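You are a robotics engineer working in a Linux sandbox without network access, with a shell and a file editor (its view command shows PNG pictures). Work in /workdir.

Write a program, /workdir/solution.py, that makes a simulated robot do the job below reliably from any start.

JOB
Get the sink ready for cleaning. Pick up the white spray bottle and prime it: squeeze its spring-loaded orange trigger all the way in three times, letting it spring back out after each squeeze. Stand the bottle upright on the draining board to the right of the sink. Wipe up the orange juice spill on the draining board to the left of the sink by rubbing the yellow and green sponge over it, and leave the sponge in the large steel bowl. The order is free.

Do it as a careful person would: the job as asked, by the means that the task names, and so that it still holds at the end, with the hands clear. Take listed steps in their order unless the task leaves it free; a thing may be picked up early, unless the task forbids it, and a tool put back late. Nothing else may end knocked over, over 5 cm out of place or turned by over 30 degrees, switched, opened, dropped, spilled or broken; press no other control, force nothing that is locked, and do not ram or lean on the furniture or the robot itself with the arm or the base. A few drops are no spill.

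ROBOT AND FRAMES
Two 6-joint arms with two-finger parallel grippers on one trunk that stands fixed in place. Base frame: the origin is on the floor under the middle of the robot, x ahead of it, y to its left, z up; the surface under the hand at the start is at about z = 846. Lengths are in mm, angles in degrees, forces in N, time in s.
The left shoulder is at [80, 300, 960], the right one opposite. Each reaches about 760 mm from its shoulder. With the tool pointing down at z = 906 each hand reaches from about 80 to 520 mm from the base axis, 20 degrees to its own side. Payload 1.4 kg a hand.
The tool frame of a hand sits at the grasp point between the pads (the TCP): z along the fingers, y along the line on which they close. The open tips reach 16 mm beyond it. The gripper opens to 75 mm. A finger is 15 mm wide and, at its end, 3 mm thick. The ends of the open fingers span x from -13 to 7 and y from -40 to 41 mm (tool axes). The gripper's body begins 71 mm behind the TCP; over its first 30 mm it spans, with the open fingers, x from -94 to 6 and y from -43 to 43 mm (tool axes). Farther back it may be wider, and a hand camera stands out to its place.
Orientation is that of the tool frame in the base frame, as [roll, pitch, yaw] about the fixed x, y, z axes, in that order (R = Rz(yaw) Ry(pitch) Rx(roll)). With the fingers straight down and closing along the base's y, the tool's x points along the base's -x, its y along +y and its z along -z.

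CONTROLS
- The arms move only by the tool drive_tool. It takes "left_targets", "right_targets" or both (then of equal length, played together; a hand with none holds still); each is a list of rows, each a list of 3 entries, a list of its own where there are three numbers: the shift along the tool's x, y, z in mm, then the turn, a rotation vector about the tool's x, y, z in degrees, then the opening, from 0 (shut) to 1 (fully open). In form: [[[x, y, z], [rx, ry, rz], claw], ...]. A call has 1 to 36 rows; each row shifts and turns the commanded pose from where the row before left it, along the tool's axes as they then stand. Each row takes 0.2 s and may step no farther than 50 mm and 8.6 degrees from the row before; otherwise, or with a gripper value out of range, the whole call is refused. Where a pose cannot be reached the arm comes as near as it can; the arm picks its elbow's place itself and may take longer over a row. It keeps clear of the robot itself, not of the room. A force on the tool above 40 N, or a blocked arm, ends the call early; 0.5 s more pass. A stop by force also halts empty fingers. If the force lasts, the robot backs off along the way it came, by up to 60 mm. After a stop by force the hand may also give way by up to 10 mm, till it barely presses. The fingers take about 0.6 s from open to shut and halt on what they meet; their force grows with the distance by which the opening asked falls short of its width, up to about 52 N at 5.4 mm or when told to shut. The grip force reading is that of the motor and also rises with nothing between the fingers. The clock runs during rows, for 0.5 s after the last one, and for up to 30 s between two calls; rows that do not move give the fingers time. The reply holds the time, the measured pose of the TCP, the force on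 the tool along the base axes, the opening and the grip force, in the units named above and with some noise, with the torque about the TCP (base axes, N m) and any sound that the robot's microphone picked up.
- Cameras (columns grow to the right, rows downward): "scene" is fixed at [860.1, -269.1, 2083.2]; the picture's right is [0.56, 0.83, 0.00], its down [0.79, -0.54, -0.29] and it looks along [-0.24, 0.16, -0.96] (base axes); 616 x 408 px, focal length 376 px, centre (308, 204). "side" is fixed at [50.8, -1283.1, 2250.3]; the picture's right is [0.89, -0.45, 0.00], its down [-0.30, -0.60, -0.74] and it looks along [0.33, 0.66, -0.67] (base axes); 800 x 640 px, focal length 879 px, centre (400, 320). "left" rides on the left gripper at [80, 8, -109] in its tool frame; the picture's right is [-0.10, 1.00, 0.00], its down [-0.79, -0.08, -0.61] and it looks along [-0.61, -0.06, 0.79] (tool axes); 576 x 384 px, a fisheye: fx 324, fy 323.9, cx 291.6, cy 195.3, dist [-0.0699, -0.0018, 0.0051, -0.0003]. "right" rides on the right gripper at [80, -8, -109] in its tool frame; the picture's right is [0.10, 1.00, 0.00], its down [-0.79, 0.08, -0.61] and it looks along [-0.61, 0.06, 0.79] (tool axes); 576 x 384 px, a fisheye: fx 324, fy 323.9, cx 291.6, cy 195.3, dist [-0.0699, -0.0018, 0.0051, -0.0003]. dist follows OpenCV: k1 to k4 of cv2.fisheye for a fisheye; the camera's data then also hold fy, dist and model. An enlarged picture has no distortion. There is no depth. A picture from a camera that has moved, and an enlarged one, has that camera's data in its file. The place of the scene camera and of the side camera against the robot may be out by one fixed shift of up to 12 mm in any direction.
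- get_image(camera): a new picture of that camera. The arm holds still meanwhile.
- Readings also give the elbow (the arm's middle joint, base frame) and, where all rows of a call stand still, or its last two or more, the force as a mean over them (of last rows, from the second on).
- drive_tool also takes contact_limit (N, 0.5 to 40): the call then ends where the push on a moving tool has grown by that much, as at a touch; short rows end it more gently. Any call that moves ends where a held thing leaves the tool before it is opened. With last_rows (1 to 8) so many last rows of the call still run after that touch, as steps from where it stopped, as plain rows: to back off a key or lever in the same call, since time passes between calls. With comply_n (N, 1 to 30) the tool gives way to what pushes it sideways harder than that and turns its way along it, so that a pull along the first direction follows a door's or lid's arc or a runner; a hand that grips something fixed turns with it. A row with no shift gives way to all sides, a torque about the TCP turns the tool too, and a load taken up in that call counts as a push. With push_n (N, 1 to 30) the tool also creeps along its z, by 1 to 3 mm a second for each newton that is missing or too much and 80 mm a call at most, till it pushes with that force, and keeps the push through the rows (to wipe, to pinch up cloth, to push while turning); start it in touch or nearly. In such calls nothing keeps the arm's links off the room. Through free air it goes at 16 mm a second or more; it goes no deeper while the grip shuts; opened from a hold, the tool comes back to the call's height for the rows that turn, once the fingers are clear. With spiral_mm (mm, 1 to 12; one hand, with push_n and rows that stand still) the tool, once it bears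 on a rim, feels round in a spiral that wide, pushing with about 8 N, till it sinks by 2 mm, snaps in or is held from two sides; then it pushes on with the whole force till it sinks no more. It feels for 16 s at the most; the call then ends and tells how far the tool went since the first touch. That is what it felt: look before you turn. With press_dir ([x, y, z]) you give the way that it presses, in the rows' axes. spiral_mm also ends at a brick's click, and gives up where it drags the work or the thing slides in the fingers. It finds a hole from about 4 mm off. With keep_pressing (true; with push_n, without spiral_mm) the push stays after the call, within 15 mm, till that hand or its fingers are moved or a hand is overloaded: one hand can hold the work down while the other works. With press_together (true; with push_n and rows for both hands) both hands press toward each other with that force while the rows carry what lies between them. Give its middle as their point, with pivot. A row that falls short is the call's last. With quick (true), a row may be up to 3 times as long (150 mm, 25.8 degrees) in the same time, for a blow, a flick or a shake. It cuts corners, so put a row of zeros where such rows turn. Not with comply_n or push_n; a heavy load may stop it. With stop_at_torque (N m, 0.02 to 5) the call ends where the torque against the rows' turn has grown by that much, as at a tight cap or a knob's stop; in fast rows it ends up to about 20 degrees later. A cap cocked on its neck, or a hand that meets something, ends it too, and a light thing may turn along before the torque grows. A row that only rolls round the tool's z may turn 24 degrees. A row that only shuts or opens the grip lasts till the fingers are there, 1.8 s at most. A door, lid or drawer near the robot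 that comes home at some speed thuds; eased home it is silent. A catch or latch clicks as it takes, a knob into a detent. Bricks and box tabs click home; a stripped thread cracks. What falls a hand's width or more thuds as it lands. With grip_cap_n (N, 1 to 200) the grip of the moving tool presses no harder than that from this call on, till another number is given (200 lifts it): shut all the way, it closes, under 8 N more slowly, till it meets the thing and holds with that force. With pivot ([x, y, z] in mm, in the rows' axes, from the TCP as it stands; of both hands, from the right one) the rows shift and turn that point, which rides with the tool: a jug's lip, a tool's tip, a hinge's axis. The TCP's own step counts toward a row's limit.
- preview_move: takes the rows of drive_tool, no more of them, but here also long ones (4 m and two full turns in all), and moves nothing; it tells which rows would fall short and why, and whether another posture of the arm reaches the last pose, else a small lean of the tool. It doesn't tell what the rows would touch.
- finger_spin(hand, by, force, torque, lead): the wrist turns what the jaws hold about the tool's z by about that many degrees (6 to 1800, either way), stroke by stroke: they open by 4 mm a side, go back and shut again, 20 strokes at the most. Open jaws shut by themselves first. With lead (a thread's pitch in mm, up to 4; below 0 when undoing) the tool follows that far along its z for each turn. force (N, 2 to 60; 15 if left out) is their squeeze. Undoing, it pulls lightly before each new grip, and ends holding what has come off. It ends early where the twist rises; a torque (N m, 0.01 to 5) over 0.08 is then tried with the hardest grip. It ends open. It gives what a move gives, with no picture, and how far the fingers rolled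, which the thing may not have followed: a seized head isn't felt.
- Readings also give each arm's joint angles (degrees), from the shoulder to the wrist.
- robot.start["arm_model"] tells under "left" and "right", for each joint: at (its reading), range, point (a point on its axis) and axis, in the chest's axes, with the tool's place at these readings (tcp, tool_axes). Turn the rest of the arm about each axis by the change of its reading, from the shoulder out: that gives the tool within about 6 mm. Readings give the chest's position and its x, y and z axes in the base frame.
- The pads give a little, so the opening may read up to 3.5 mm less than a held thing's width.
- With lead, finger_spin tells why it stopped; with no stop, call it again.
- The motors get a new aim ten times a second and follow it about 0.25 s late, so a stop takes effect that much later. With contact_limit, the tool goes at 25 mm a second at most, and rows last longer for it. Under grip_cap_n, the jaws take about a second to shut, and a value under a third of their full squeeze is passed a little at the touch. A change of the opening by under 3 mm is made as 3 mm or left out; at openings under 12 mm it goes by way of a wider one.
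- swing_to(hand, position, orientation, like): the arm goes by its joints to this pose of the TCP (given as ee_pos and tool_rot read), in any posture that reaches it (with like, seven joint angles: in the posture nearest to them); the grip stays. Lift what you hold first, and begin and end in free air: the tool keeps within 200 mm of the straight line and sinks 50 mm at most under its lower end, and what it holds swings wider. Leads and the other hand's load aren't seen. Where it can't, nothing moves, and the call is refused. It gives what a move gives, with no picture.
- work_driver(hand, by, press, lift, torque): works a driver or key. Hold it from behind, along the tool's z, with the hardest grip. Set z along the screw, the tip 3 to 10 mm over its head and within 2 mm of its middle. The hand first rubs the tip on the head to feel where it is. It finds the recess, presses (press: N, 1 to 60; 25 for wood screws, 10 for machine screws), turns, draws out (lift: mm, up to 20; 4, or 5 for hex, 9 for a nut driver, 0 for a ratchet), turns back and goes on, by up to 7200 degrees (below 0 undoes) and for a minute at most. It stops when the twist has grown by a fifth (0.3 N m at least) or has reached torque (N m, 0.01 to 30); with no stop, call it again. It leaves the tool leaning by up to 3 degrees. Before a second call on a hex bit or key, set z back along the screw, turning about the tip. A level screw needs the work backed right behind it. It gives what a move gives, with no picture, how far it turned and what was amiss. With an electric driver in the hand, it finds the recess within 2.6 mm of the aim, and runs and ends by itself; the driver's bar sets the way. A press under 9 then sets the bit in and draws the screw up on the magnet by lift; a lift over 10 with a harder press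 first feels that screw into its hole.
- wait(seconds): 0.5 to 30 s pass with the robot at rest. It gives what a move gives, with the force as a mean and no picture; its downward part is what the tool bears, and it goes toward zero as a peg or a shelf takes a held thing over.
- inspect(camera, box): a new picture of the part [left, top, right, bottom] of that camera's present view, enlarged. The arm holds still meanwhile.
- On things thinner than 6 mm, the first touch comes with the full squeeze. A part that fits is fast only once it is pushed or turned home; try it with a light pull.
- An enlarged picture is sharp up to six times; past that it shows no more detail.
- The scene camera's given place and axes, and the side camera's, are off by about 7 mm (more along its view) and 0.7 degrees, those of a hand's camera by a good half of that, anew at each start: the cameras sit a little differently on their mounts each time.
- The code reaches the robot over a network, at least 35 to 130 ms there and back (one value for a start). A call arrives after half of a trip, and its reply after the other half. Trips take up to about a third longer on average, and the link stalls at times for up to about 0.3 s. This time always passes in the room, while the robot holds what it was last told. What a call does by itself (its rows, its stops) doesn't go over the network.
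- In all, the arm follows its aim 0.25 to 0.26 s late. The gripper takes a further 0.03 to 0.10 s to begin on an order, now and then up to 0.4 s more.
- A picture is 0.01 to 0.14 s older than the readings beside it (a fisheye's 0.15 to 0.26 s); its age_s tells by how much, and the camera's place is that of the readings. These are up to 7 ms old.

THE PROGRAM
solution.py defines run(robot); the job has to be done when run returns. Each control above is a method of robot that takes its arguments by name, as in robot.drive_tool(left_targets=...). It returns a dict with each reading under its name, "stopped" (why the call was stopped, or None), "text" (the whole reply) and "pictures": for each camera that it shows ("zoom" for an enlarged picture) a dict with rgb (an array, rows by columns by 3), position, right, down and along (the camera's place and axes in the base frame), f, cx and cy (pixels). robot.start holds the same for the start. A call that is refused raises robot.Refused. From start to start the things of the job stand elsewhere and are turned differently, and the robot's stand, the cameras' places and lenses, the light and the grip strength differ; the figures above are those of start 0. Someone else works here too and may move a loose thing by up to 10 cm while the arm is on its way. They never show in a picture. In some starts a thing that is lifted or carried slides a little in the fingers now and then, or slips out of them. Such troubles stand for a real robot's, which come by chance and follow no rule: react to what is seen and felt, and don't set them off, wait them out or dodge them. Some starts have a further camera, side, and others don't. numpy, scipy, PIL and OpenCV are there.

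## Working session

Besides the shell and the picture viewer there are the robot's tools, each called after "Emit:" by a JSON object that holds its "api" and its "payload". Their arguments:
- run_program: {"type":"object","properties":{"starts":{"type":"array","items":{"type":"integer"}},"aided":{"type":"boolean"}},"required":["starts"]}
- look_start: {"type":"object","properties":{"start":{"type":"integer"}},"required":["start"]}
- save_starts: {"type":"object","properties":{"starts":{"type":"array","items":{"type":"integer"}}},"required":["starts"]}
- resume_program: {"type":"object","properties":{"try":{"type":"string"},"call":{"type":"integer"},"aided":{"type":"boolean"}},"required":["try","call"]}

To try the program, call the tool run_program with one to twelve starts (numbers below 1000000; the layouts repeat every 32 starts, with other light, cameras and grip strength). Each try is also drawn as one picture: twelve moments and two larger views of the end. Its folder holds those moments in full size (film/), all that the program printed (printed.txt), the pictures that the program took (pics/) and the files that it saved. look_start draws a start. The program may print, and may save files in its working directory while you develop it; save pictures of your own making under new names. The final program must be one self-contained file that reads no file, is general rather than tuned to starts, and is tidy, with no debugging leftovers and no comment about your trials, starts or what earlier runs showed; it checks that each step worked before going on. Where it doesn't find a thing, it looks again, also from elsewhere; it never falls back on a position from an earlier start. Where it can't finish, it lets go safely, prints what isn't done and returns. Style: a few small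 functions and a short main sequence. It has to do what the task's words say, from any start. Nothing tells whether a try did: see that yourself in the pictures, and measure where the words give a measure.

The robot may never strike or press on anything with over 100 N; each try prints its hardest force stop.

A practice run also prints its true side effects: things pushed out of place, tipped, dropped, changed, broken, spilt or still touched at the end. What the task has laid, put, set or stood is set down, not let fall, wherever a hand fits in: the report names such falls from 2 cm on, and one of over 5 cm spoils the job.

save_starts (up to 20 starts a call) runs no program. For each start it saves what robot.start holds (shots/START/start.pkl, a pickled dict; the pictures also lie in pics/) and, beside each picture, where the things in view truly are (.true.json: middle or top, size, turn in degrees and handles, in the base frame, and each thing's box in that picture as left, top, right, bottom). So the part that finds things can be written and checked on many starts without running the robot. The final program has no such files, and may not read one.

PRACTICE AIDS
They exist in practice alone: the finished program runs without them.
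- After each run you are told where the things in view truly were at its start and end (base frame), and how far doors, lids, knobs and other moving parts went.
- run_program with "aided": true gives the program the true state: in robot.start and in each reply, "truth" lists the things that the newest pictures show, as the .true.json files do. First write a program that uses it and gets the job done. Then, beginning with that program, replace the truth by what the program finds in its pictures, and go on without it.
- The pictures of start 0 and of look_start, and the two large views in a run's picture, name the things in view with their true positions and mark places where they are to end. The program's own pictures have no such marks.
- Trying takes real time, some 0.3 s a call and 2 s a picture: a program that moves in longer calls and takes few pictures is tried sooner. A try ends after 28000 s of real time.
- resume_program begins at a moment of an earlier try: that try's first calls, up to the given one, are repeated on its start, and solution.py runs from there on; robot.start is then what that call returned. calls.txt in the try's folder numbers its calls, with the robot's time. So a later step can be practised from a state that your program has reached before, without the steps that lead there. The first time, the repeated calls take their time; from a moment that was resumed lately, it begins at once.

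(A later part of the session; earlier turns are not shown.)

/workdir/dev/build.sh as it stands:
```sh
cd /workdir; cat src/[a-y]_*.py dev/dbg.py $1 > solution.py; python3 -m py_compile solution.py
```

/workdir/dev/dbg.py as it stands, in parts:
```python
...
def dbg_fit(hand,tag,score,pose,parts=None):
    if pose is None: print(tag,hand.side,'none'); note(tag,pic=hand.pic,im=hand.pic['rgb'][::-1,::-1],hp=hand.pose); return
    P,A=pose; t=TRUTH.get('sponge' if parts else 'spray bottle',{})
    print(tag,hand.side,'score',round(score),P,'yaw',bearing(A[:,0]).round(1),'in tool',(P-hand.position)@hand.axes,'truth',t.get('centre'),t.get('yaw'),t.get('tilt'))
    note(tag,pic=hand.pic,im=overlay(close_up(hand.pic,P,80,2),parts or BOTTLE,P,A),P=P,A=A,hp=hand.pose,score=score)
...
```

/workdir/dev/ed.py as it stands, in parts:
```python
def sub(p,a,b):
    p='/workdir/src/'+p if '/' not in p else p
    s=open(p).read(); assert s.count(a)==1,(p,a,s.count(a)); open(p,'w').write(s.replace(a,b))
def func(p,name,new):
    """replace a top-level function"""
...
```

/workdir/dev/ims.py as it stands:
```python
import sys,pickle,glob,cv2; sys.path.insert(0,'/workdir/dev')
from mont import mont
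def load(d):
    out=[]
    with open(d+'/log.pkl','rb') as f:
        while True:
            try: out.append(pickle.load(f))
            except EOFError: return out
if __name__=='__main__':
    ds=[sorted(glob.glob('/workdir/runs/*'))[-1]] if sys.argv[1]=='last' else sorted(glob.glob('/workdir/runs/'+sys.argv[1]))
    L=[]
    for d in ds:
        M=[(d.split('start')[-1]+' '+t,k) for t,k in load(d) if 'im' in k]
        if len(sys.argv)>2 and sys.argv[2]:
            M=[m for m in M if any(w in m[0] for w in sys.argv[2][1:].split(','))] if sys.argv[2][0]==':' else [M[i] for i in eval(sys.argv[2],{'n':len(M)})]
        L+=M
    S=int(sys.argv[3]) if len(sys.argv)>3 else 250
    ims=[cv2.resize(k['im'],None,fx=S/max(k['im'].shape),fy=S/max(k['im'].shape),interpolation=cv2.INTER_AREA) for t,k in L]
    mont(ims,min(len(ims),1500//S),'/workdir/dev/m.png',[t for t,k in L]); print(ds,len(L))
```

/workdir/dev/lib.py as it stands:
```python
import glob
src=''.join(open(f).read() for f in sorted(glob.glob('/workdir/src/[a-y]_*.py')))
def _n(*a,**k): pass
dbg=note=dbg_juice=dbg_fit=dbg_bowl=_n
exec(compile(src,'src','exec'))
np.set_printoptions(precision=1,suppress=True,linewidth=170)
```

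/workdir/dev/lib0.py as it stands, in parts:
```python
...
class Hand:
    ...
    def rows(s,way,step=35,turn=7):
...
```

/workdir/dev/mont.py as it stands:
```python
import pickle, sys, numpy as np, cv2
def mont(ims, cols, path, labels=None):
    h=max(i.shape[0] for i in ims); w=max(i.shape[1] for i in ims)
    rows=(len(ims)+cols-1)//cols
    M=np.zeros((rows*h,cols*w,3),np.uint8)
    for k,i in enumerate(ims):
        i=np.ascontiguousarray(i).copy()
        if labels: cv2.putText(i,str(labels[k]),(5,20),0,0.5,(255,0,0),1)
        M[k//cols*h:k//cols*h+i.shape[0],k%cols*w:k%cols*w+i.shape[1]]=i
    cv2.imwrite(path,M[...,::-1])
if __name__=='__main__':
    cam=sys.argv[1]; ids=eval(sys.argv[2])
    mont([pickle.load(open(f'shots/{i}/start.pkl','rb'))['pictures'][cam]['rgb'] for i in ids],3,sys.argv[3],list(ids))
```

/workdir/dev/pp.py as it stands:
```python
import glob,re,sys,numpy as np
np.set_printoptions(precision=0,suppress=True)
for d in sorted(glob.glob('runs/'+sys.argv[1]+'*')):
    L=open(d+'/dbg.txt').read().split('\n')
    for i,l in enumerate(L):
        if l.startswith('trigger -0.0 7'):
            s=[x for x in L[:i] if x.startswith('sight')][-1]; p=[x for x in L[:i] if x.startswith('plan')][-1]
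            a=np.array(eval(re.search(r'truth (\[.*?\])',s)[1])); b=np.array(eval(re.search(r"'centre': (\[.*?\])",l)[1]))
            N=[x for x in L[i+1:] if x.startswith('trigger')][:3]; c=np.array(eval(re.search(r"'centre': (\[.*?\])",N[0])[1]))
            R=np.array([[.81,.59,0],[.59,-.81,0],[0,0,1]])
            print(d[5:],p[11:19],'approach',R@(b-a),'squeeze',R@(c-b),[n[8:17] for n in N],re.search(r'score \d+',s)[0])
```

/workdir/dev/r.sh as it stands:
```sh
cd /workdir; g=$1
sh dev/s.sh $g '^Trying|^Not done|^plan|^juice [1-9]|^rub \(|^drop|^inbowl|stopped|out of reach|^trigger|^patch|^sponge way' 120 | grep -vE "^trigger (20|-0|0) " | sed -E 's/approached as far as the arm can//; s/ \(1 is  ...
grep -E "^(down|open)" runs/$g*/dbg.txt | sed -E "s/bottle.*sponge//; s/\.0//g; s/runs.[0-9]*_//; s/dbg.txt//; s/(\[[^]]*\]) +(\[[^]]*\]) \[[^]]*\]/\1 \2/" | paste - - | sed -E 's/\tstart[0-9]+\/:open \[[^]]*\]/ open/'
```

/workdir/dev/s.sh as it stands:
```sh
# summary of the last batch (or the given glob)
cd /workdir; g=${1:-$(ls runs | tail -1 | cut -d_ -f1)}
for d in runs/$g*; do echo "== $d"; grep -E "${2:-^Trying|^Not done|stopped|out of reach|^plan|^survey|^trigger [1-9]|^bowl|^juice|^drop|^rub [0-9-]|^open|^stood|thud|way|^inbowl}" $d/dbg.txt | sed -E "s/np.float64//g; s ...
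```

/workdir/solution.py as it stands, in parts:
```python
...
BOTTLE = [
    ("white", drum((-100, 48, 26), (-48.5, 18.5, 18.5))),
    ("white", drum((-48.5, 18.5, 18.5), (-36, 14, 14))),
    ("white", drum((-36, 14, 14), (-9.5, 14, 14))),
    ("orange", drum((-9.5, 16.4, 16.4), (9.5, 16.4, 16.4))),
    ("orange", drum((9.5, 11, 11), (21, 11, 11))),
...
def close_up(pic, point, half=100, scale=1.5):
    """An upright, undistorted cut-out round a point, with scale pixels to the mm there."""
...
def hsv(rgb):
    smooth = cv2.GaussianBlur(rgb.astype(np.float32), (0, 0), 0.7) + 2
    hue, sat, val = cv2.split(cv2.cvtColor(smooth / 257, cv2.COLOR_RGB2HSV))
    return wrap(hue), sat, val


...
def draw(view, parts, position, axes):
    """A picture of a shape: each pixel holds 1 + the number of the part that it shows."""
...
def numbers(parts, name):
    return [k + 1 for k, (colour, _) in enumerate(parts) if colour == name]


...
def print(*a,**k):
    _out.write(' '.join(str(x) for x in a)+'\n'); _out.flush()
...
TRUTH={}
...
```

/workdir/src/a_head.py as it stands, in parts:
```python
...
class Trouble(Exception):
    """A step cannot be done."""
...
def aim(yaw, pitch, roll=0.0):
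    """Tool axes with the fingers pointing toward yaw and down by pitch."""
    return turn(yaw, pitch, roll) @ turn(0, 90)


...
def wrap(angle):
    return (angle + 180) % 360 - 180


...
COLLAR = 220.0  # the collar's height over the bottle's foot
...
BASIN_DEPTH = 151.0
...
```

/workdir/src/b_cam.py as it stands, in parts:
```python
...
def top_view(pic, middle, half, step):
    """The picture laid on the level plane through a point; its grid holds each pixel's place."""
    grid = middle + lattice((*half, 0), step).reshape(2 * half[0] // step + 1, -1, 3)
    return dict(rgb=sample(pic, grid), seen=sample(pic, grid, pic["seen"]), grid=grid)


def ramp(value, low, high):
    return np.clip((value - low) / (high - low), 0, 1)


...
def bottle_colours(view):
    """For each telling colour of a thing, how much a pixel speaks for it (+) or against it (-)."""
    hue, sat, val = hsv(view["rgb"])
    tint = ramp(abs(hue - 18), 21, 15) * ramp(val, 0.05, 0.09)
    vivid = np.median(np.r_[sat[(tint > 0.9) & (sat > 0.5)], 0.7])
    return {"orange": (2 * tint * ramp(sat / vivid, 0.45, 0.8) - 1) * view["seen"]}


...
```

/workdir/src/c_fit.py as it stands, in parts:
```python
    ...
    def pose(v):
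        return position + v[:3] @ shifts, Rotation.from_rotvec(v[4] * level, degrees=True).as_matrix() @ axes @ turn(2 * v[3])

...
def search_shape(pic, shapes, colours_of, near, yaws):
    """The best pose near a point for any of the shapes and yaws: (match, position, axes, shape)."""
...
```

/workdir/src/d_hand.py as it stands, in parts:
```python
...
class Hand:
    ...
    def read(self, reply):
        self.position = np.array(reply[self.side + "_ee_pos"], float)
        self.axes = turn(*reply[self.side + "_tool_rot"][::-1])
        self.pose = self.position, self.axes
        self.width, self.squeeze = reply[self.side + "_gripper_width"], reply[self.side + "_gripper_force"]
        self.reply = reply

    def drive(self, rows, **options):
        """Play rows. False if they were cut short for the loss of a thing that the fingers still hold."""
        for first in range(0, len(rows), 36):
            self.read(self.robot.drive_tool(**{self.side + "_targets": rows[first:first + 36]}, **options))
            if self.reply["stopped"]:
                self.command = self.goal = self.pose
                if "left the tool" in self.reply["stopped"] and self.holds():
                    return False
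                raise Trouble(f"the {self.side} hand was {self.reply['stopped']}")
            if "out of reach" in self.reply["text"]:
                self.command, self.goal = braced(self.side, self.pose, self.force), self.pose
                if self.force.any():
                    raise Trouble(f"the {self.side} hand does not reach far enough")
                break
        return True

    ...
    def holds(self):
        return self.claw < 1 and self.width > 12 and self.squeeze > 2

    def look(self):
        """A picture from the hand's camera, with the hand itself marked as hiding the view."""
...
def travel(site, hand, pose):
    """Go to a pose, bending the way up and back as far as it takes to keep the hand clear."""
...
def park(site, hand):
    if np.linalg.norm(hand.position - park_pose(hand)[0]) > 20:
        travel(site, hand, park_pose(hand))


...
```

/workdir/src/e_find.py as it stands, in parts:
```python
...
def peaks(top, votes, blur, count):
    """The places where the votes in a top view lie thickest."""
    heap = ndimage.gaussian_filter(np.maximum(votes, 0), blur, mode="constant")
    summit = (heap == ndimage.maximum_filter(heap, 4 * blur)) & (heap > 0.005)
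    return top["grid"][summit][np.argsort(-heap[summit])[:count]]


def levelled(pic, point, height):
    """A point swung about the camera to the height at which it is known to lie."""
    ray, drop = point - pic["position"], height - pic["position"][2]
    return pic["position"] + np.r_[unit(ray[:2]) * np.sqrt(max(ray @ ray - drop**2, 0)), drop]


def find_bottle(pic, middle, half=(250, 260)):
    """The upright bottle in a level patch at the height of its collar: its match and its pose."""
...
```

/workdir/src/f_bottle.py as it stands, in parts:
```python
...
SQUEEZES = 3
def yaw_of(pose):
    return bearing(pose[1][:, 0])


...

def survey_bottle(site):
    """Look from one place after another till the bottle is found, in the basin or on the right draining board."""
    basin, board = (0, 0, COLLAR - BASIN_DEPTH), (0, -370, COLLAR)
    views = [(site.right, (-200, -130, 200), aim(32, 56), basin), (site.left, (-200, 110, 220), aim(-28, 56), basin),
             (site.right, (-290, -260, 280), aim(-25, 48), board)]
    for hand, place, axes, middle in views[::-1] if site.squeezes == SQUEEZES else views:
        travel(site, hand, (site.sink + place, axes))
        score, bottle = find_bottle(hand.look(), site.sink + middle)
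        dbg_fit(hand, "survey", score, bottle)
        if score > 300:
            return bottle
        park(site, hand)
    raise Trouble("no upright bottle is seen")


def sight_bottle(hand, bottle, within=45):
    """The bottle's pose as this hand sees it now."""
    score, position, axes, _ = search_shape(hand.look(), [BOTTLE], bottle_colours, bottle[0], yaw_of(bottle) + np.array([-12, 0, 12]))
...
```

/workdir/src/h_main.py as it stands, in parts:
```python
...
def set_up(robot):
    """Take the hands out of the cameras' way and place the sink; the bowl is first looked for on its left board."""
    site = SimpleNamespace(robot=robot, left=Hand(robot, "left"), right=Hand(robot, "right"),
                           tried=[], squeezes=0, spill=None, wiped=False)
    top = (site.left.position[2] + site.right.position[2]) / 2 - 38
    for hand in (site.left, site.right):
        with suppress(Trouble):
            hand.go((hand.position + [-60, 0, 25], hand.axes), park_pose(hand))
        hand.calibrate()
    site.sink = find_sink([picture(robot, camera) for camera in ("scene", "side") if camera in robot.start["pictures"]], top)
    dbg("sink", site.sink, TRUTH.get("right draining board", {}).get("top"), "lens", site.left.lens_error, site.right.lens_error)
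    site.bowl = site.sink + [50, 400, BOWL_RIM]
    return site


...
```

```bash
cd /workdir && ls runs/025_start18; grep -n -A4 "def bottle_colours" runs/025_start18/solution.py 2>/dev/null; cat > dev/sight1.py <<'E'
import sys,pickle,glob; sys.path.insert(0,'/workdir/dev')
from lib import *
from ims import load
R=[]
for d in sorted(glob.glob('/workdir/runs/02[256]_*')):
    for t,k in load(d):
        if t=='sight' and 'P' in k:
            pic=k['pic']; v=close_up(pic,k['P'],80,1.5); hue,sat,val=hsv(v['rgb'])
            c=draw(v,BOTTLE,k['P'],k['A']); m=cv2.erode(np.uint8(np.isin(c,numbers(BOTTLE,'orange'))),np.ones((4,4))).astype(bool)&(v['seen']>.9)
            if m.sum()>200: R.append((np.median(sat[m]),np.percentile(sat[m],20),np.median(hue[m]),np.median(val[m]),k['score'],np.linalg.norm(k['P']-pic['position']),d.split('/')[-1]))
R.sort()
for r in R[:45]: print(np.round(r[:6],2).tolist(),r[6])
print(len(R),np.percentile([r[0] for r in R],[10,25,50,75,90]).tolist())
E
python3 dev/sight1.py
```

```text
calls.txt
dbg.txt
film
film.png
log.pkl
pics
printed.txt
solution.py
163:def bottle_colours(view):
164-    """For each telling colour of a thing, how much a pixel speaks for it (+) or against it (-)."""
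165-    hue, sat, val = hsv(view["rgb"])
166-    orange = ramp(sat, 0.38, 0.66) * ramp(abs(hue - 18), 21, 15) * ramp(val, 0.05, 0.09)
167-    return {"orange": (2 * orange - 1) * view["seen"]}
[0.08, 0.04, 46.32, 0.2, -181.92, 296.31] 026_start28
[0.52, 0.18, 22.6, 0.47, 260.08, 658.76] 026_start60
[0.57, 0.43, 18.77, 0.35, 384.81, 185.18] 025_start18
[0.57, 0.43, 18.57, 0.31, 406.8, 175.83] 022_start18
[0.58, 0.47, 20.02, 0.47, 659.94, 495.7] 026_start28
[0.59, 0.43, 19.46, 0.28, 362.15, 187.12] 025_start39
[0.59, 0.46, 19.46, 0.33, 533.11, 173.93] 022_start39
[0.6, 0.47, 19.24, 0.44, 1121.16, 187.73] 026_start18
[0.6, 0.4, 19.28, 0.34, 315.65, 202.82] 025_start18
[0.61, 0.47, 19.72, 0.27, 437.11, 183.35] 025_start39
[0.61, 0.47, 19.51, 0.35, 1156.06, 174.79] 026_start39
[0.61, 0.53, 21.03, 0.51, 1131.1, 505.25] 026_start60
[0.61, 0.56, 21.3, 0.74, 1276.2, 208.01] 022_start18
[0.62, 0.48, 19.89, 0.31, 466.15, 185.21] 025_start39
[0.62, 0.55, 21.62, 0.72, 1845.49, 249.47] 026_start18
[0.62, 0.46, 19.45, 0.29, 585.74, 174.25] 022_start19
[0.62, 0.55, 21.12, 0.75, 1252.86, 220.21] 025_start18
[0.62, 0.55, 21.28, 0.79, 2031.04, 184.43] 026_start18
[0.62, 0.55, 21.32, 0.73, 1896.64, 226.57] 026_start18
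[0.62, 0.53, 20.63, 0.49, 1053.19, 515.48] 026_start60
[0.62, 0.56, 21.35, 0.69, 1392.21, 182.99] 025_start18
[0.62, 0.57, 21.74, 0.83, 1386.2, 174.97] 022_start18
[0.62, 0.51, 20.15, 0.44, 741.97, 192.27] 025_start39
[0.63, 0.46, 19.89, 0.29, 520.43, 184.69] 025_start39
[0.63, 0.54, 21.52, 0.73, 1241.65, 256.94] 022_start18
[0.63, 0.5, 19.85, 0.3, 828.29, 170.57] 022_start14
[0.63, 0.54, 21.61, 0.73, 1254.39, 255.92] 025_start18
[0.63, 0.51, 19.84, 0.25, 762.34, 166.12] 025_start30
[0.63, 0.56, 20.37, 0.26, 565.01, 135.39] 022_start20
[0.63, 0.47, 20.67, 0.29, 800.15, 173.01] 025_start22
[0.63, 0.49, 20.04, 0.31, 788.8, 179.04] 025_start24
[0.64, 0.59, 20.74, 0.27, 624.64, 160.66] 022_start20
[0.64, 0.55, 21.18, 0.48, 1596.76, 505.82] 026_start60
[0.64, 0.4, 25.9, 0.29, 1057.13, 448.43] 026_start41
[0.64, 0.58, 22.31, 0.82, 2462.0, 145.47] 026_start18
[0.64, 0.53, 20.37, 0.49, 874.38, 204.9] 025_start18
[0.64, 0.6, 22.73, 0.67, 2560.26, 136.99] 026_start39
[0.64, 0.52, 20.34, 0.46, 857.67, 203.52] 025_start18
[0.64, 0.48, 20.02, 0.3, 786.41, 171.61] 022_start15
[0.65, 0.59, 22.4, 0.83, 1946.74, 142.01] 025_start18
[0.65, 0.53, 20.54, 0.47, 1006.02, 200.81] 022_start18
[0.65, 0.6, 21.33, 0.6, 1975.21, 211.04] 026_start39
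[0.65, 0.51, 20.2, 0.29, 825.78, 169.01] 025_start17
[0.65, 0.49, 21.01, 0.33, 783.16, 172.69] 022_start41
[0.65, 0.53, 20.29, 0.41, 888.7, 197.0] 025_start39
299 [0.6346170902252197, 0.6805038750171661, 0.7305911779403687, 0.7586375772953033, 0.7745259284973145]
```

```bash
cd /workdir && cat dev/ed.py && python3 - <<'E'
import sys; sys.path.insert(0,'dev')
from ed import *
func('src/c_fit.py' if 'def bottle_colours' in open('src/c_fit.py').read() else 'src/b_cam.py','bottle_colours','''def bottle_colours(view):
    """For each telling colour of a thing, how much a pixel speaks for it (+) or against it (-).

    The bottle's orange pales in glare, so it is judged against what the view holds of it; juice is paler still.
    """
    hue, sat, val = hsv(view["rgb"])
    tint = ramp(abs(hue - 18), 21, 15) * ramp(val, 0.05, 0.09)
    vivid = np.median(np.r_[sat[(tint > 0.9) & (sat > 0.56)], np.full(sat.size // 200, 0.83)])
    return {"orange": (2 * tint * ramp(sat / vivid, 0.45, 0.8) - 1) * view["seen"]}
''')
E
cat > dev/surv2.py <<'E'
import sys,pickle; sys.path.insert(0,'/workdir/dev')
from lib import *
from multiprocessing import Pool
cv2.setNumThreads(1)
D=pickle.load(open('/workdir/dev/surv.pkl','rb'))
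def f(d):
    c=d['truth']+[0,0,85]; board=abs(d['hp'][0][1]-d['sink'][1]+260)<40
    sc,P=find_bottle(d['pic'],d['sink']+((0,-370,COLLAR) if board else (0,0,COLLAR-BASIN_DEPTH)))
    o=d['old']
    return (d['run'],d['side'][0],None if o[0] is None else (round(o[0]),round(float(np.linalg.norm((o[1]-c)[:2])))),round(sc),None if P is None else (round(float(np.linalg.norm((P[0]-c)[:2]))),round(wrap(yaw_of(P)-d['yaw']))))
with Pool(2) as p: R=p.map(f,D)
for r in R:
    if r[4] is None or r[3]<600 or r[4][0]>45 or abs(r[4][1])>12: print(*r)
print(len(R))
E
time python3 dev/surv2.py
```

```text
def sub(p,a,b):
    p='/workdir/src/'+p if '/' not in p else p
    s=open(p).read(); assert s.count(a)==1,(p,a,s.count(a)); open(p,'w').write(s.replace(a,b))
def func(p,name,new):
    """replace a top-level function"""
    import re
    p='/workdir/src/'+p; s=open(p).read()
    m=re.search(r'^def '+name+r'\(.*?(?=^\S|\Z)',s.replace('\ndef '+name+'(','\ndef '+name+'(',1),re.S|re.M) if False else None
    i=s.index('def '+name+'('); m=re.search(r'\n\n\n(?=\S)',s[i:]); j=i+m.start() if m else len(s.rstrip('\n'))
    if new.strip(): s=s[:i]+new.strip('\n')+s[j:]
    else: s=s[:i]+s[j+3:]
    open(p,'w').write(s)
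Still running in the background as job /tmp/bash_jobs.1000/6bceb1bb42a7 (pid 7404).Traceback (most recent call last):
  File "<stdin>", line 3, in <module>
  File "/workdir/dev/ed.py", line 7, in func
    p='/workdir/src/'+p; s=open(p).read()
                           ~~~~^^^
FileNotFoundError: [Errno 2] No such file or directory: '/workdir/src/src/b_cam.py'
```

```bash
cd /workdir && kill -- -$(cat /tmp/bash_jobs.1000/6bceb1bb42a7/pid); python3 - <<'E'
import sys; sys.path.insert(0,'dev')
from ed import *
func('b_cam.py','bottle_colours','''def bottle_colours(view):
    """For each telling colour of a thing, how much a pixel speaks for it (+) or against it (-).

    The bottle's orange pales in glare, so it is judged against what the view holds of it; juice is paler still.
    """
    hue, sat, val = hsv(view["rgb"])
    tint = ramp(abs(hue - 18), 21, 15) * ramp(val, 0.05, 0.09)
    vivid = np.median(np.r_[sat[(tint > 0.9) & (sat > 0.56)], np.full(sat.size // 200, 0.83)])
    return {"orange": (2 * tint * ramp(sat / vivid, 0.45, 0.8) - 1) * view["seen"]}
''')
E
sed -i "s/^def f(d):/D=[d for d in D if d['old'][0] is None or d['old'][0]<950]; D=D[::2]\ndef f(d):/" dev/surv2.py; export OMP_NUM_THREADS=1 OPENBLAS_NUM_THREADS=1; time python3 dev/surv2.py
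```

```text
020_start27 r (343, 9) 346 (9, -1)
022_start25 r (384, 10) 386 (10, 0)
022_start41 r (235, 16) 235 (17, 1)
025_start17 r (395, 17) 424 (17, 0)
026_start28 r (755, 236) 296 (12, 0)
026_start28 r (860, 263) 300 (11, 0)
026_start28 r (940, 305) 345 (4, -2)
026_start28 r (620, 179) 343 (3, -2)
026_start41 r (697, 299) 258 (15, 0)
026_start41 r (708, 311) 246 (14, 0)
026_start41 r (757, 332) 241 (15, 0)
026_start41 r (692, 313) 257 (15, 0)
026_start60 r (791, 224) 189 (12, -1)
026_start60 r (860, 249) 250 (22, 0)
026_start60 r (787, 223) 196 (38, -1)
026_start60 r (861, 262) 202 (11, -1)
026_start60 r (869, 246) 218 (38, 0)
31
real	2m18.440s
user	4m0.396s
sys	0m5.729s
```

```bash
cd /workdir && python3 - <<'E'
import sys; sys.path.insert(0,'dev')
from ed import *
func('e_find.py','find_bottle','''def find_bottle(pic, middle, half=(250, 220)):
    """The upright bottle in a level patch at the height of its collar: its match and its pose."""
    top, found = top_view(pic, middle, half, 2), []
    for near in peaks(top, bottle_colours(top)["orange"] * top["seen"], 8, 3):
        score, position, axes, _ = search_shape(pic, [BOTTLE], bottle_colours, near, range(0, 360, 15))
        if np.all(abs(position - middle) < [*half, 60]):
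            found.append((score, (levelled(pic, position, middle[2]), axes)))
    return max(found, key=lambda one: one[0], default=(0, None))
''')
func('f_bottle.py','survey_bottle','''def survey_bottle(site):
    """Look from one place after another till the bottle is found, in the basin or on the right draining board."""
    basin = (0, 0, COLLAR - BASIN_DEPTH)
    views = [(site.right, (-200, -130, 200), aim(32, 56), basin), (site.left, (-200, 110, 220), aim(-28, 56), basin)]
    if site.left_looks_first:
        views.reverse()
    views.insert(0 if site.squeezes == SQUEEZES else 2, (site.right, (-290, -260, 280), aim(-25, 48), (0, -370, COLLAR)))
    site.left_looks_first = not site.left_looks_first
    for hand, place, axes, middle in views:
        travel(site, hand, (site.sink + place, axes))
        score, bottle = find_bottle(hand.look(), site.sink + middle)
        dbg_fit(hand, "survey", score, bottle)
        if score > 300:
            return bottle
        park(site, hand)
    raise Trouble("no upright bottle is seen")
''')
sub('h_main.py','tried=[], squeezes=0,','left_looks_first=False, tried=[], squeezes=0,')
sub('d_hand.py','''            self.read(self.robot.drive_tool(**{self.side + "_targets": rows[first:first + 36]}, **options))
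            if self.reply["stopped"]:
                self.command = self.goal = self.pose
                if "left the tool" in self.reply["stopped"] and self.holds():
                    return False
                raise Trouble(f"the {self.side} hand was {self.reply['stopped']}")
''','''            try:
                self.read(self.robot.drive_tool(**{self.side + "_targets": rows[first:first + 36]}, **options))
                stopped = self.reply["stopped"]
            except self.robot.Refused as refusal:
                stopped = f"refused: {refusal}"
            if stopped:
                self.command = self.goal = self.pose
                if "left the tool" in stopped and self.holds():
                    return False
                raise Trouble(stopped.split(";")[0])
''')
E
grep -h "Trying again: the right hand was" runs/026*/dbg.txt | head -2; grep -h "stopped in" runs/026_start29/dbg.txt | cut -c1-420
```

```text
Trying again: the right hand was stopped in row 6 (right hand): the held thing left the tool; the commanded pose is now the measured one.
Trying again: the right hand was stopped in row 6 (right hand): the held thing left the tool; the commanded pose is now the measured one.
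  r t79.8 n20 p[ 580.2  -43.1 1035.3] e[-19.2  27.9   7.2] lag[0. 0. 0.] [0. 0. 0.] w0.0 g46.2 f[-0.1  0.5 -0.3]  ['stopped in row 6 (right hand): the held thing left the tool; the commanded pose is now the measured one']
Trying again: the right hand was stopped in row 6 (right hand): the held thing left the tool; the commanded pose is now the measured one.
  r t147.9 n20 p[ 572.8  -41.6 1065.2] e[ 2.9 24.1  6.3] lag[0. 0. 0.] [0. 0. 0.] w0.0 g46.1 f[-0.5  0.  -0.4]  ['stopped in row 12 (right hand): the held thing left the tool; the commanded pose is now the measured one']
Trying again: the right hand was stopped in row 12 (right hand): the held thing left the tool; the commanded pose is now the measured one.
```

```bash
cd /workdir && cat > dev/final.sh <<'E'
cd /workdir; cat src/[a-y]_*.py | grep -vE '^\s*(dbg|dbg_[a-z]+|note)\(' > solution.py; python3 -m py_compile solution.py
grep -nE 'dbg|note\(|TRUTH|truth' solution.py
python3 - <<'P'
import ast,builtins
s=open('/workdir/solution.py').read(); t=ast.parse(s)
for i,l in enumerate(s.split('\n'),1):
    if len(l)>120: print('long',i,len(l))
used={n.id for n in ast.walk(t) if isinstance(n,ast.Name) and isinstance(n.ctx,ast.Load)}|{n.attr for n in ast.walk(t) if isinstance(n,ast.Attribute) and isinstance(n.ctx,ast.Load)}
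for n in ast.walk(t):
    if isinstance(n,(ast.FunctionDef,ast.ClassDef)) and n.name not in used and n.name not in('run','__init__'): print('unused def',n.name)
    if isinstance(n,ast.Attribute) and isinstance(n.ctx,ast.Store) and n.attr not in used: print('unused attr',n.attr)
    if isinstance(n,ast.FunctionDef):
        L={m.id for m in ast.walk(n) if isinstance(m,ast.Name) and isinstance(m.ctx,ast.Load)}
        S={m.id for m in ast.walk(n) if isinstance(m,ast.Name) and isinstance(m.ctx,ast.Store)}|{a.arg for a in n.args.args}
        for x in S-L-{'_','self'}: print('unused local',n.name,x)
for n in t.body:
    if isinstance(n,ast.Assign):
        for x in n.targets:
            if isinstance(x,ast.Name) and x.id not in used: print('unused const',x.id)
    if isinstance(n,(ast.Import,ast.ImportFrom)):
        for a in n.names:
            if (a.asname or a.name) not in used: print('unused import',a.name)
print(len(s.split('\n')),'lines')
P
E
sh dev/final.sh | tr '\n' ' '; sh dev/build.sh
```

```text
long 92 126 long 207 121 long 232 126 long 258 123 long 426 130 long 447 123 long 516 125 long 539 124 long 541 128 long 581 125 long 607 121 long 640 124 long 651 121 long 664 134 long 672 127 long 676 123 long 682 130 long 692 144 long 698 131 long 708 126 long 870 152 long 874 125 long 879 137 long 1015 125 long 1045 133 1049 lines 
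```

Emit:
{"api": "run_program", "payload": {"starts": [60,41,66,100,101,102,103,106,108,109], "aided": true}}

```text
start 60: the program ran to its end; ended at 255 s after 141 calls; force stops 0; side effects: none; picture: runs/027_start60/film.png
truly, at the start (base frame, mm): spray bottle middle [514.0, 108.0, 832.0], turned -122.0 degrees; spray bottle trigger middle [534.0, 139.0, 922.0], turned to -0.0 degrees (shut 0.0, open 20.0); right draining board top [605.0, -335.0, 846.0], turned -90.0 degrees; sponge middle [398.0, 551.0, 863.0]; large steel bowl middle [675.0, 471.0, 919.0], turned -90.0 degrees; black cupboard door middle [321.0, 331.0, 473.0], turned to 0.0 degrees (shut 0.0, open 92.0); white cupboard door middle [321.0, -211.0, 473.0], turned to 0.0 degrees (shut 0.0, open 110.0)
truly, at the end (base frame, mm): spray bottle middle [519.0, -329.0, 981.0], turned -179.0 degrees; spray bottle trigger middle [555.0, -328.0, 1072.0], turned to -0.0 degrees (shut 0.0, open 20.0); right draining board top [605.0, -335.0, 846.0], turned -90.0 degrees; sponge middle [737.0, 468.0, 873.0]; large steel bowl middle [675.0, 471.0, 919.0], turned -90.0 degrees; stop cock middle [203.0, 652.0, 1160.0], turned to 90.0 degrees (shut 0.0, open 90.0)
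truly, parts that move: spray bottle trigger turns from 0 (shut) to 20 (open) degrees: -0 at the start, -0 to 20 on the way, -0 at the end; black cupboard door turns from 0 (shut) to 92 (open) degrees: 0 at the start, 0 to 0 on the way, 0 at the end; white cupboard door turns from 0 (shut) to 110 (open) degrees: 0 at the start, 0 to 0 on the way, 0 at the end; stop cock turns from 0 (shut) to 90 (open) degrees: 90 at the start, 90 to 90 on the way, 90 at the end; tap lever turns from 0 (shut) to 90 (open) degrees: 0 at the start, 0 to 0 on the way, 0 at the end

start 41: the program ran to its end; ended at 356 s after 195 calls; force stops 0; side effects: none; picture: runs/027_start41/film.png
truly, at the start (base frame, mm): spray bottle middle [499.0, 27.0, 832.0], turned 89.0 degrees; spray bottle trigger middle [498.0, -10.0, 922.0], turned to -0.0 degrees (shut 0.0, open 20.0); right draining board top [605.0, -285.0, 846.0], turned -90.0 degrees; sponge middle [395.0, 599.0, 863.0]; large steel bowl middle [675.0, 521.0, 919.0], turned -90.0 degrees; black cupboard door middle [321.0, 381.0, 473.0], turned to 0.0 degrees (shut 0.0, open 92.0); white cupboard door middle [321.0, -161.0, 473.0], turned to 0.0 degrees (shut 0.0, open 110.0)
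truly, at the end (base frame, mm): spray bottle middle [539.0, -289.0, 981.0], turned 180.0 degrees; spray bottle trigger middle [576.0, -289.0, 1072.0], turned to -0.0 degrees (shut 0.0, open 20.0); right draining board top [605.0, -285.0, 846.0], turned -90.0 degrees; sponge middle [737.0, 550.0, 874.0]; large steel bowl middle [675.0, 521.0, 919.0], turned -90.0 degrees; stop cock middle [203.0, 702.0, 1160.0], turned to 90.0 degrees (shut 0.0, open 90.0)
truly, parts that move: spray bottle trigger turns from 0 (shut) to 20 (open) degrees: -0 at the start, -0 to 20 on the way, -0 at the end; black cupboard door turns from 0 (shut) to 92 (open) degrees: 0 at the start, 0 to 0 on the way, 0 at the end; white cupboard door turns from 0 (shut) to 110 (open) degrees: 0 at the start, 0 to 0 on the way, 0 at the end; stop cock turns from 0 (shut) to 90 (open) degrees: 90 at the start, 90 to 90 on the way, 90 at the end; tap lever turns from 0 (shut) to 90 (open) degrees: 0 at the start, 0 to 0 on the way, 0 at the end; socket switch turns from -9 (shut) to 9 (open) degrees: -9 at the start, -9 to -9 on the way, -9 at the end

start 66: the program ran to its end; ended at 230 s after 136 calls; force stops 0; side effects: none; picture: runs/027_start66/film.png
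truly, at the start (base frame, mm): spray bottle middle [462.0, 108.0, 832.0], turned -120.0 degrees; spray bottle trigger middle [481.0, 140.0, 922.0], turned to -0.0 degrees (shut 0.0, open 20.0); right draining board top [605.0, -335.0, 846.0], turned -90.0 degrees; sponge middle [413.0, 546.0, 863.0]; large steel bowl middle [675.0, 471.0, 919.0], turned -90.0 degrees
truly, at the end (base frame, mm): spray bottle middle [539.0, -333.0, 981.0], turned -178.0 degrees; spray bottle trigger middle [575.0, -332.0, 1072.0], turned to -0.0 degrees (shut 0.0, open 20.0); right draining board top [605.0, -335.0, 846.0], turned -90.0 degrees; sponge middle [718.0, 443.0, 871.0]; large steel bowl middle [675.0, 471.0, 919.0], turned -90.0 degrees; stop cock middle [203.0, 652.0, 1160.0], turned to 90.0 degrees (shut 0.0, open 90.0)
truly, parts that move: spray bottle trigger turns from 0 (shut) to 20 (open) degrees: -0 at the start, -0 to 20 on the way, -0 at the end; stop cock turns from 0 (shut) to 90 (open) degrees: 90 at the start, 90 to 90 on the way, 90 at the end; white cupboard door turns from 0 (shut) to 110 (open) degrees: 0 at the start, 0 to 0 on the way, 0 at the end; tap lever turns from 0 (shut) to 90 (open) degrees: 0 at the start, 0 to 0 on the way, 0 at the end; black cupboard door turns from 0 (shut) to 92 (open) degrees: 0 at the start, 0 to 0 on the way, 0 at the end

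start 100: the program ran to its end; ended at 316 s after 168 calls; force stops 0; side effects: none; picture: runs/027_start100/film.png
truly, at the start (base frame, mm): spray bottle middle [692.0, 110.0, 832.0], turned -159.0 degrees; spray bottle trigger middle [726.0, 123.0, 922.0], turned to -0.0 degrees (shut 0.0, open 20.0); right draining board top [655.0, -335.0, 846.0], turned -90.0 degrees; sponge middle [435.0, 556.0, 863.0]; large steel bowl middle [710.0, 477.0, 919.0], turned 0.0 degrees; black cupboard door middle [371.0, 331.0, 473.0], turned to 0.0 degrees (shut 0.0, open 92.0); white cupboard door middle [371.0, -211.0, 473.0], turned to 0.0 degrees (shut 0.0, open 110.0)
truly, at the end (base frame, mm): spray bottle middle [574.0, -326.0, 981.0], turned -179.0 degrees; spray bottle trigger middle [611.0, -325.0, 1072.0], turned to -0.0 degrees (shut 0.0, open 20.0); right draining board top [655.0, -335.0, 846.0], turned -90.0 degrees; sponge middle [759.0, 477.0, 870.0]; large steel bowl middle [710.0, 477.0, 919.0], turned 0.0 degrees; stop cock middle [253.0, 652.0, 1160.0], turned to 90.0 degrees (shut 0.0, open 90.0)
truly, parts that move: spray bottle trigger turns from 0 (shut) to 20 (open) degrees: -0 at the start, -0 to 20 on the way, -0 at the end; black cupboard door turns from 0 (shut) to 92 (open) degrees: 0 at the start, 0 to 0 on the way, 0 at the end; white cupboard door turns from 0 (shut) to 110 (open) degrees: 0 at the start, 0 to 0 on the way, 0 at the end; stop cock turns from 0 (shut) to 90 (open) degrees: 90 at the start, 90 to 90 on the way, 90 at the end; tap lever turns from 0 (shut) to 90 (open) degrees: 0 at the start, 0 to 0 on the way, 0 at the end

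start 101: the program ran to its end; ended at 379 s after 210 calls; force stops 0; side effects: none; picture: runs/027_start101/film.png
truly, at the start (base frame, mm): spray bottle middle [696.0, 38.0, 832.0], turned 55.0 degrees; spray bottle trigger middle [674.0, 8.0, 922.0], turned to -0.0 degrees (shut 0.0, open 20.0); right draining board top [655.0, -335.0, 846.0], turned -90.0 degrees; sponge middle [446.0, 470.0, 863.0]; large steel bowl middle [725.0, 471.0, 919.0], turned -90.0 degrees; black cupboard door middle [371.0, 331.0, 473.0], turned to 0.0 degrees (shut 0.0, open 92.0); white cupboard door middle [371.0, -211.0, 473.0], turned to 0.0 degrees (shut 0.0, open 110.0)
truly, at the end (base frame, mm): spray bottle middle [583.0, -310.0, 981.0], turned 179.0 degrees; spray bottle trigger middle [619.0, -311.0, 1072.0], turned to -0.0 degrees (shut 0.0, open 20.0); right draining board top [655.0, -335.0, 846.0], turned -90.0 degrees; sponge middle [784.0, 441.0, 875.0]; large steel bowl middle [725.0, 471.0, 919.0], turned -90.0 degrees; stop cock middle [253.0, 652.0, 1160.0], turned to 90.0 degrees (shut 0.0, open 90.0)
truly, parts that move: spray bottle trigger turns from 0 (shut) to 20 (open) degrees: -0 at the start, -0 to 20 on the way, -0 at the end; black cupboard door turns from 0 (shut) to 92 (open) degrees: 0 at the start, 0 to 0 on the way, 0 at the end; white cupboard door turns from 0 (shut) to 110 (open) degrees: 0 at the start, 0 to 0 on the way, 0 at the end; stop cock turns from 0 (shut) to 90 (open) degrees: 90 at the start, 90 to 90 on the way, 90 at the end; tap lever turns from 0 (shut) to 90 (open) degrees: 0 at the start, 0 to 0 on the way, 0 at the end; socket switch turns from -9 (shut) to 9 (open) degrees: -9 at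 the start, -9 to -9 on the way, -9 at the end

start 102: the program ran to its end; ended at 225 s after 134 calls; force stops 0; side effects: none; picture: runs/027_start102/film.png
truly, at the start (base frame, mm): spray bottle middle [580.0, -54.0, 832.0], turned 138.0 degrees; spray bottle trigger middle [607.0, -78.0, 922.0], turned to -0.0 degrees (shut 0.0, open 20.0); right draining board top [605.0, -435.0, 846.0], turned -90.0 degrees; sponge middle [397.0, 443.0, 863.0]; large steel bowl middle [675.0, 371.0, 919.0], turned -90.0 degrees; black cupboard door middle [321.0, 231.0, 473.0], turned to 0.0 degrees (shut 0.0, open 92.0); white cupboard door middle [321.0, -311.0, 473.0], turned to 0.0 degrees (shut 0.0, open 110.0); stop cock middle [203.0, 552.0, 1160.0], turned to 90.0 degrees (shut 0.0, open 90.0)
truly, at the end (base frame, mm): spray bottle middle [510.0, -422.0, 981.0], turned 180.0 degrees; spray bottle trigger middle [546.0, -422.0, 1072.0], turned to -0.0 degrees (shut 0.0, open 20.0); right draining board top [605.0, -435.0, 846.0], turned -90.0 degrees; sponge middle [734.0, 364.0, 872.0]; large steel bowl middle [675.0, 371.0, 919.0], turned -90.0 degrees
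truly, parts that move: spray bottle trigger turns from 0 (shut) to 20 (open) degrees: -0 at the start, -0 to 20 on the way, -0 at the end; black cupboard door turns from 0 (shut) to 92 (open) degrees: 0 at the start, 0 to 0 on the way, 0 at the end; white cupboard door turns from 0 (shut) to 110 (open) degrees: 0 at the start, 0 to 0 on the way, 0 at the end; stop cock turns from 0 (shut) to 90 (open) degrees: 90 at the start, 90 to 90 on the way, 90 at the end; tap lever turns from 0 (shut) to 90 (open) degrees: 0 at the start, 0 to 0 on the way, 0 at the end

start 103: the program ran to its end; ended at 312 s after 169 calls; force stops 0; side effects: none; picture: runs/027_start103/film.png
truly, at the start (base frame, mm): spray bottle middle [639.0, 94.0, 832.0], turned -21.0 degrees; spray bottle trigger middle [604.0, 107.0, 922.0], turned to -0.0 degrees (shut 0.0, open 20.0); right draining board top [605.0, -335.0, 846.0], turned -90.0 degrees; sponge middle [397.0, 567.0, 864.0]; large steel bowl middle [675.0, 471.0, 919.0], turned -90.0 degrees; black cupboard door middle [321.0, 331.0, 473.0], turned to 0.0 degrees (shut 0.0, open 92.0); white cupboard door middle [321.0, -211.0, 473.0], turned to 0.0 degrees (shut 0.0, open 110.0)
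truly, at the end (base frame, mm): spray bottle middle [529.0, -319.0, 981.0], turned 178.0 degrees; spray bottle trigger middle [566.0, -320.0, 1072.0], turned to -0.0 degrees (shut 0.0, open 20.0); right draining board top [605.0, -335.0, 846.0], turned -90.0 degrees; sponge middle [732.0, 483.0, 872.0]; large steel bowl middle [675.0, 471.0, 919.0], turned -90.0 degrees; stop cock middle [203.0, 652.0, 1160.0], turned to 90.0 degrees (shut 0.0, open 90.0)
truly, parts that move: spray bottle trigger turns from 0 (shut) to 20 (open) degrees: -0 at the start, -0 to 20 on the way, -0 at the end; black cupboard door turns from 0 (shut) to 92 (open) degrees: 0 at the start, 0 to 0 on the way, 0 at the end; white cupboard door turns from 0 (shut) to 110 (open) degrees: 0 at the start, 0 to 0 on the way, 0 at the end; stop cock turns from 0 (shut) to 90 (open) degrees: 90 at the start, 90 to 90 on the way, 90 at the end; tap lever turns from 0 (shut) to 90 (open) degrees: 0 at the start, 0 to 0 on the way, 0 at the end

start 106: the program ran to its end; ended at 250 s after 138 calls; force stops 0; side effects: none; picture: runs/027_start106/film.png
truly, at the start (base frame, mm): spray bottle middle [583.0, -5.0, 832.0], turned -139.0 degrees; spray bottle trigger middle [611.0, 18.0, 922.0], turned to -0.0 degrees (shut 0.0, open 20.0); right draining board top [605.0, -385.0, 846.0], turned -90.0 degrees; sponge middle [398.0, 461.0, 863.0]; large steel bowl middle [675.0, 421.0, 919.0], turned -90.0 degrees; white cupboard door middle [321.0, -261.0, 473.0], turned to 0.0 degrees (shut 0.0, open 110.0); black cupboard door middle [321.0, 281.0, 473.0], turned to 0.0 degrees (shut 0.0, open 92.0)
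truly, at the end (base frame, mm): spray bottle middle [506.0, -367.0, 981.0], turned -178.0 degrees; spray bottle trigger middle [543.0, -366.0, 1072.0], turned to -0.0 degrees (shut 0.0, open 20.0); right draining board top [605.0, -385.0, 846.0], turned -90.0 degrees; sponge middle [736.0, 424.0, 873.0]; large steel bowl middle [675.0, 421.0, 919.0], turned -90.0 degrees; stop cock middle [203.0, 602.0, 1160.0], turned to 90.0 degrees (shut 0.0, open 90.0)
truly, parts that move: spray bottle trigger turns from 0 (shut) to 20 (open) degrees: -0 at the start, -0 to 20 on the way, -0 at the end; white cupboard door turns from 0 (shut) to 110 (open) degrees: 0 at the start, 0 to 0 on the way, 0 at the end; black cupboard door turns from 0 (shut) to 92 (open) degrees: 0 at the start, 0 to 0 on the way, 0 at the end; stop cock turns from 0 (shut) to 90 (open) degrees: 90 at the start, 90 to 90 on the way, 90 at the end; tap lever turns from 0 (shut) to 90 (open) degrees: 0 at the start, 0 to 0 on the way, 0 at the end

start 108: the program ran to its end; ended at 234 s after 136 calls; force stops 0; side effects: none; picture: runs/027_start108/film.png
truly, at the start (base frame, mm): spray bottle middle [569.0, 69.0, 832.0], turned -109.0 degrees; spray bottle trigger middle [581.0, 104.0, 922.0], turned to -0.0 degrees (shut 0.0, open 20.0); right draining board top [655.0, -335.0, 846.0], turned -90.0 degrees; sponge middle [453.0, 561.0, 863.0]; large steel bowl middle [725.0, 471.0, 919.0], turned -90.0 degrees; black cupboard door middle [371.0, 331.0, 473.0], turned to 0.0 degrees (shut 0.0, open 92.0); white cupboard door middle [371.0, -211.0, 473.0], turned to 0.0 degrees (shut 0.0, open 110.0)
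truly, at the end (base frame, mm): spray bottle middle [561.0, -335.0, 981.0], turned 179.0 degrees; spray bottle trigger middle [597.0, -336.0, 1072.0], turned to -0.0 degrees (shut 0.0, open 20.0); right draining board top [655.0, -335.0, 846.0], turned -90.0 degrees; sponge middle [786.0, 436.0, 876.0]; large steel bowl middle [725.0, 471.0, 919.0], turned -90.0 degrees; stop cock middle [253.0, 652.0, 1160.0], turned to 90.0 degrees (shut 0.0, open 90.0)
truly, parts that move: spray bottle trigger turns from 0 (shut) to 20 (open) degrees: -0 at the start, -0 to 20 on the way, -0 at the end; black cupboard door turns from 0 (shut) to 92 (open) degrees: 0 at the start, 0 to 0 on the way, 0 at the end; white cupboard door turns from 0 (shut) to 110 (open) degrees: 0 at the start, 0 to 0 on the way, 0 at the end; stop cock turns from 0 (shut) to 90 (open) degrees: 90 at the start, 90 to 90 on the way, 90 at the end; tap lever turns from 0 (shut) to 90 (open) degrees: 0 at the start, 0 to 0 on the way, 0 at the end; socket switch turns from -9 (shut) to 9 (open) degrees: -9 at the start, -9 to -9 on the way, -9 at the end

start 109: the program ran to its end; ended at 321 s after 168 calls; force stops 0; side effects: none; picture: runs/027_start109/film.png
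truly, at the start (base frame, mm): spray bottle middle [629.0, 137.0, 832.0], turned 32.0 degrees; spray bottle trigger middle [598.0, 117.0, 922.0], turned to -0.0 degrees (shut 0.0, open 20.0); right draining board top [655.0, -335.0, 846.0], turned -90.0 degrees; sponge middle [432.0, 515.0, 863.0]; large steel bowl middle [725.0, 471.0, 919.0], turned -90.0 degrees; black cupboard door middle [371.0, 331.0, 473.0], turned to 0.0 degrees (shut 0.0, open 92.0); white cupboard door middle [371.0, -211.0, 473.0], turned to 0.0 degrees (shut 0.0, open 110.0)
truly, at the end (base frame, mm): spray bottle middle [579.0, -330.0, 981.0], turned 179.0 degrees; spray bottle trigger middle [615.0, -331.0, 1072.0], turned to -0.0 degrees (shut 0.0, open 20.0); right draining board top [655.0, -335.0, 846.0], turned -90.0 degrees; sponge middle [785.0, 448.0, 874.0]; large steel bowl middle [725.0, 471.0, 919.0], turned -90.0 degrees; stop cock middle [253.0, 652.0, 1160.0], turned to 90.0 degrees (shut 0.0, open 90.0)
truly, parts that move: spray bottle trigger turns from 0 (shut) to 20 (open) degrees: -0 at the start, -0 to 20 on the way, -0 at the end; black cupboard door turns from 0 (shut) to 92 (open) degrees: 0 at the start, 0 to 0 on the way, 0 at the end; white cupboard door turns from 0 (shut) to 110 (open) degrees: 0 at the start, 0 to 0 on the way, 0 at the end; stop cock turns from 0 (shut) to 90 (open) degrees: 90 at the start, 90 to 90 on the way, 90 at the end; tap lever turns from 0 (shut) to 90 (open) degrees: 0 at the start, 0 to 0 on the way, 0 at the end; socket switch turns from -9 (shut) to 9 (open) degrees: -9 at the start, -9 to -9 on the way, -9 at the end
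```

```bash
cd /workdir; sh dev/r.sh 027 | cut -c1-700 | sed -E 's/drop \[[^|]*\|//' | head -11; python3 dev/pp.py 027
```

```text
runs/027_start100|plan left (-12, 15) 12 22.8|plan left (-12, 22) 18 23.0|plan right (0, 35) 36 60.1|plan right (0, 35) 36 56.7|sponge way 98 54 -14 -6 30|juice 2464|juice 4128|rub (20, 40) 15.2|patch [ 3. -3. 0. 0. 0.] 0.3 0.2|inbowl 8188|
runs/027_start101|plan right (150, 8) 174 -5.4|plan right (168, 8) 174 13.1|plan left (180, 30) 96 43.4|plan left (180, 30) 96 46.0|plan right (-22, 30) 36 24.4|plan right (-22, 30) 36 25.4|sponge way 85 54 -14 0 19|juice 1392|juice 3760|rub (0, 20) 15.0|juice 24|rub (0, 20) 34.7|patch [ 0. -3. 0. 0. 0.] 0.4 0.2|inbowl 9780|
runs/027_start102|plan right (22, 35) 36 20.2|plan right (12, 30) 36 17.2|sponge way 62 54 -14 0 24|juice 2584|juice 3804|rub (10, 35) 15.6|patch [ 0. -3. 0. 0. 0.] 0.3 0.2|inbowl 7680|
runs/027_start103|plan left (180, 35) 90 37.3|plan left (180, 35) 90 36.1|plan right (-12, 40) 36 32.7|plan right (-12, 40) 36 30.3|sponge way 95 54 -14 0 34|juice 3312|juice 3248|rub (10, 30) 17.9|patch [ 0. -6. 0. 0. 0.] 0.4 0.2|inbowl 9408|
runs/027_start106|plan right (0, 40) 36 44.7|plan right (0, 40) 36 24.9|sponge way 41 54 -14 0 18|juice 1228|juice 4272|rub (10, 40) 16.3|patch [ 0. -3. 0. 0. 0.] 0.3 0.2|inbowl 5104|
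runs/027_start108|plan right (-12, 30) 36 26.2|plan right (0, 30) 36 20.3|sponge way -21 54 -14 12 20|juice 2020|juice 4152|rub (20, 45) 14.2|patch [-78. -54. 0. 0. 0.] 0.2 0.2|inbowl 6452|
runs/027_start109|plan left (180, 22) 96 18.1|plan left (180, 22) 96 15.8|plan right (-22, 30) 36 24.5|plan right (-22, 30) 36 23.6|sponge way 102 54 -14 0 35|juice 2360|juice 3744|rub (20, 20) 17.3|patch [ 0. -3. 0. 0. 0.] 0.4 0.2|inbowl 10380|
runs/027_start41|plan left (0, 40) 30 18.3| l t42.7 ['left hand out of reach, : row 14 (row 14: joint 4 at its end (1 is at the sho|plan left (0, 40) 30 19.2| l t89.3 ['left hand out of reach, : row 2 (row 2: joint 4 at its end (1 is at the shoul|plan right (0, 35) 36 59.5|plan right (0, 35) 36 60.4|sponge way 119 80 -14 -12 15|sponge way 0 54 -14 0 51|juice 3672|juice 3792|rub (10, 35) 16.3|patch [0. 0. 0. 0. 0.] 0.3 0.2|inbowl 9520|
runs/027_start60|plan right (0, 40) 36 32.8|plan right (0, 35) 36 20.8|sponge way 22 54 -14 0 35|juice 1904|juice 3988|rub (10, 30) 17.5|patch [ 0. -3. 0. 0. 0.] 0.3 0.2|inbowl 6524|
runs/027_start66|plan right (0, 40) 36 57.4|plan right (0, 40) 36 33.8|sponge way 77 54 -14 -6 20|juice 3312|juice 3564|rub (20, 20) 16.4|patch [0. 0. 0. 0. 0.] 0.3 0.2|inbowl 8880|
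027_start100 (0, 35)  approach [0. 0. 0.] squeeze [2. 1. 0.] ['20.0 53.6', '20.0 53.3', '20.0 53.3'] score 1132
027_start101 (-22, 30 approach [-0.  2.  0.] squeeze [2. 1. 1.] ['20.0 53.3', '20.0 52.8', '20.0 52.8'] score 1228
027_start102 (12, 30) approach [-0.  4.  0.] squeeze [2. 1. 1.] ['20.0 52.1', '20.0 51.8', '20.0 51.5'] score 1192
027_start103 (-12, 40 approach [-2. 10.  0.] squeeze [2. 2. 1.] ['20.0 52.8', '20.0 52.5', '20.0 52.5'] score 1042
027_start106 (0, 40)  approach [-0.  2.  0.] squeeze [2. 1. 1.] ['20.0 51.7', '20.0 51.7', '20.0 51.7'] score 1380
027_start108 (0, 30)  approach [-0.  4.  0.] squeeze [1. 1. 1.] ['20.0 53.0', '20.0 53.0', '20.0 53.0'] score 1195
027_start109 (-22, 30 approach [0. 0. 0.] squeeze [1. 1. 1.] ['20.0 53.5', '20.0 53.2', '20.0 53.2'] score 1143
027_start41 (0, 35)  approach [0. 3. 0.] squeeze [2. 1. 1.] ['20.0 51.9', '20.0 51.7', '20.0 51.4'] score 1076
027_start60 (0, 35)  approach [-1.  3.  0.] squeeze [3. 1. 1.] ['20.0 51.0', '20.0 51.0', '20.0 50.8'] score 1198
027_start66 (0, 40)  approach [-1.  4.  0.] squeeze [2. 0. 1.] ['20.0 53.1', '20.0 52.9', '20.0 52.9'] score 1077
```

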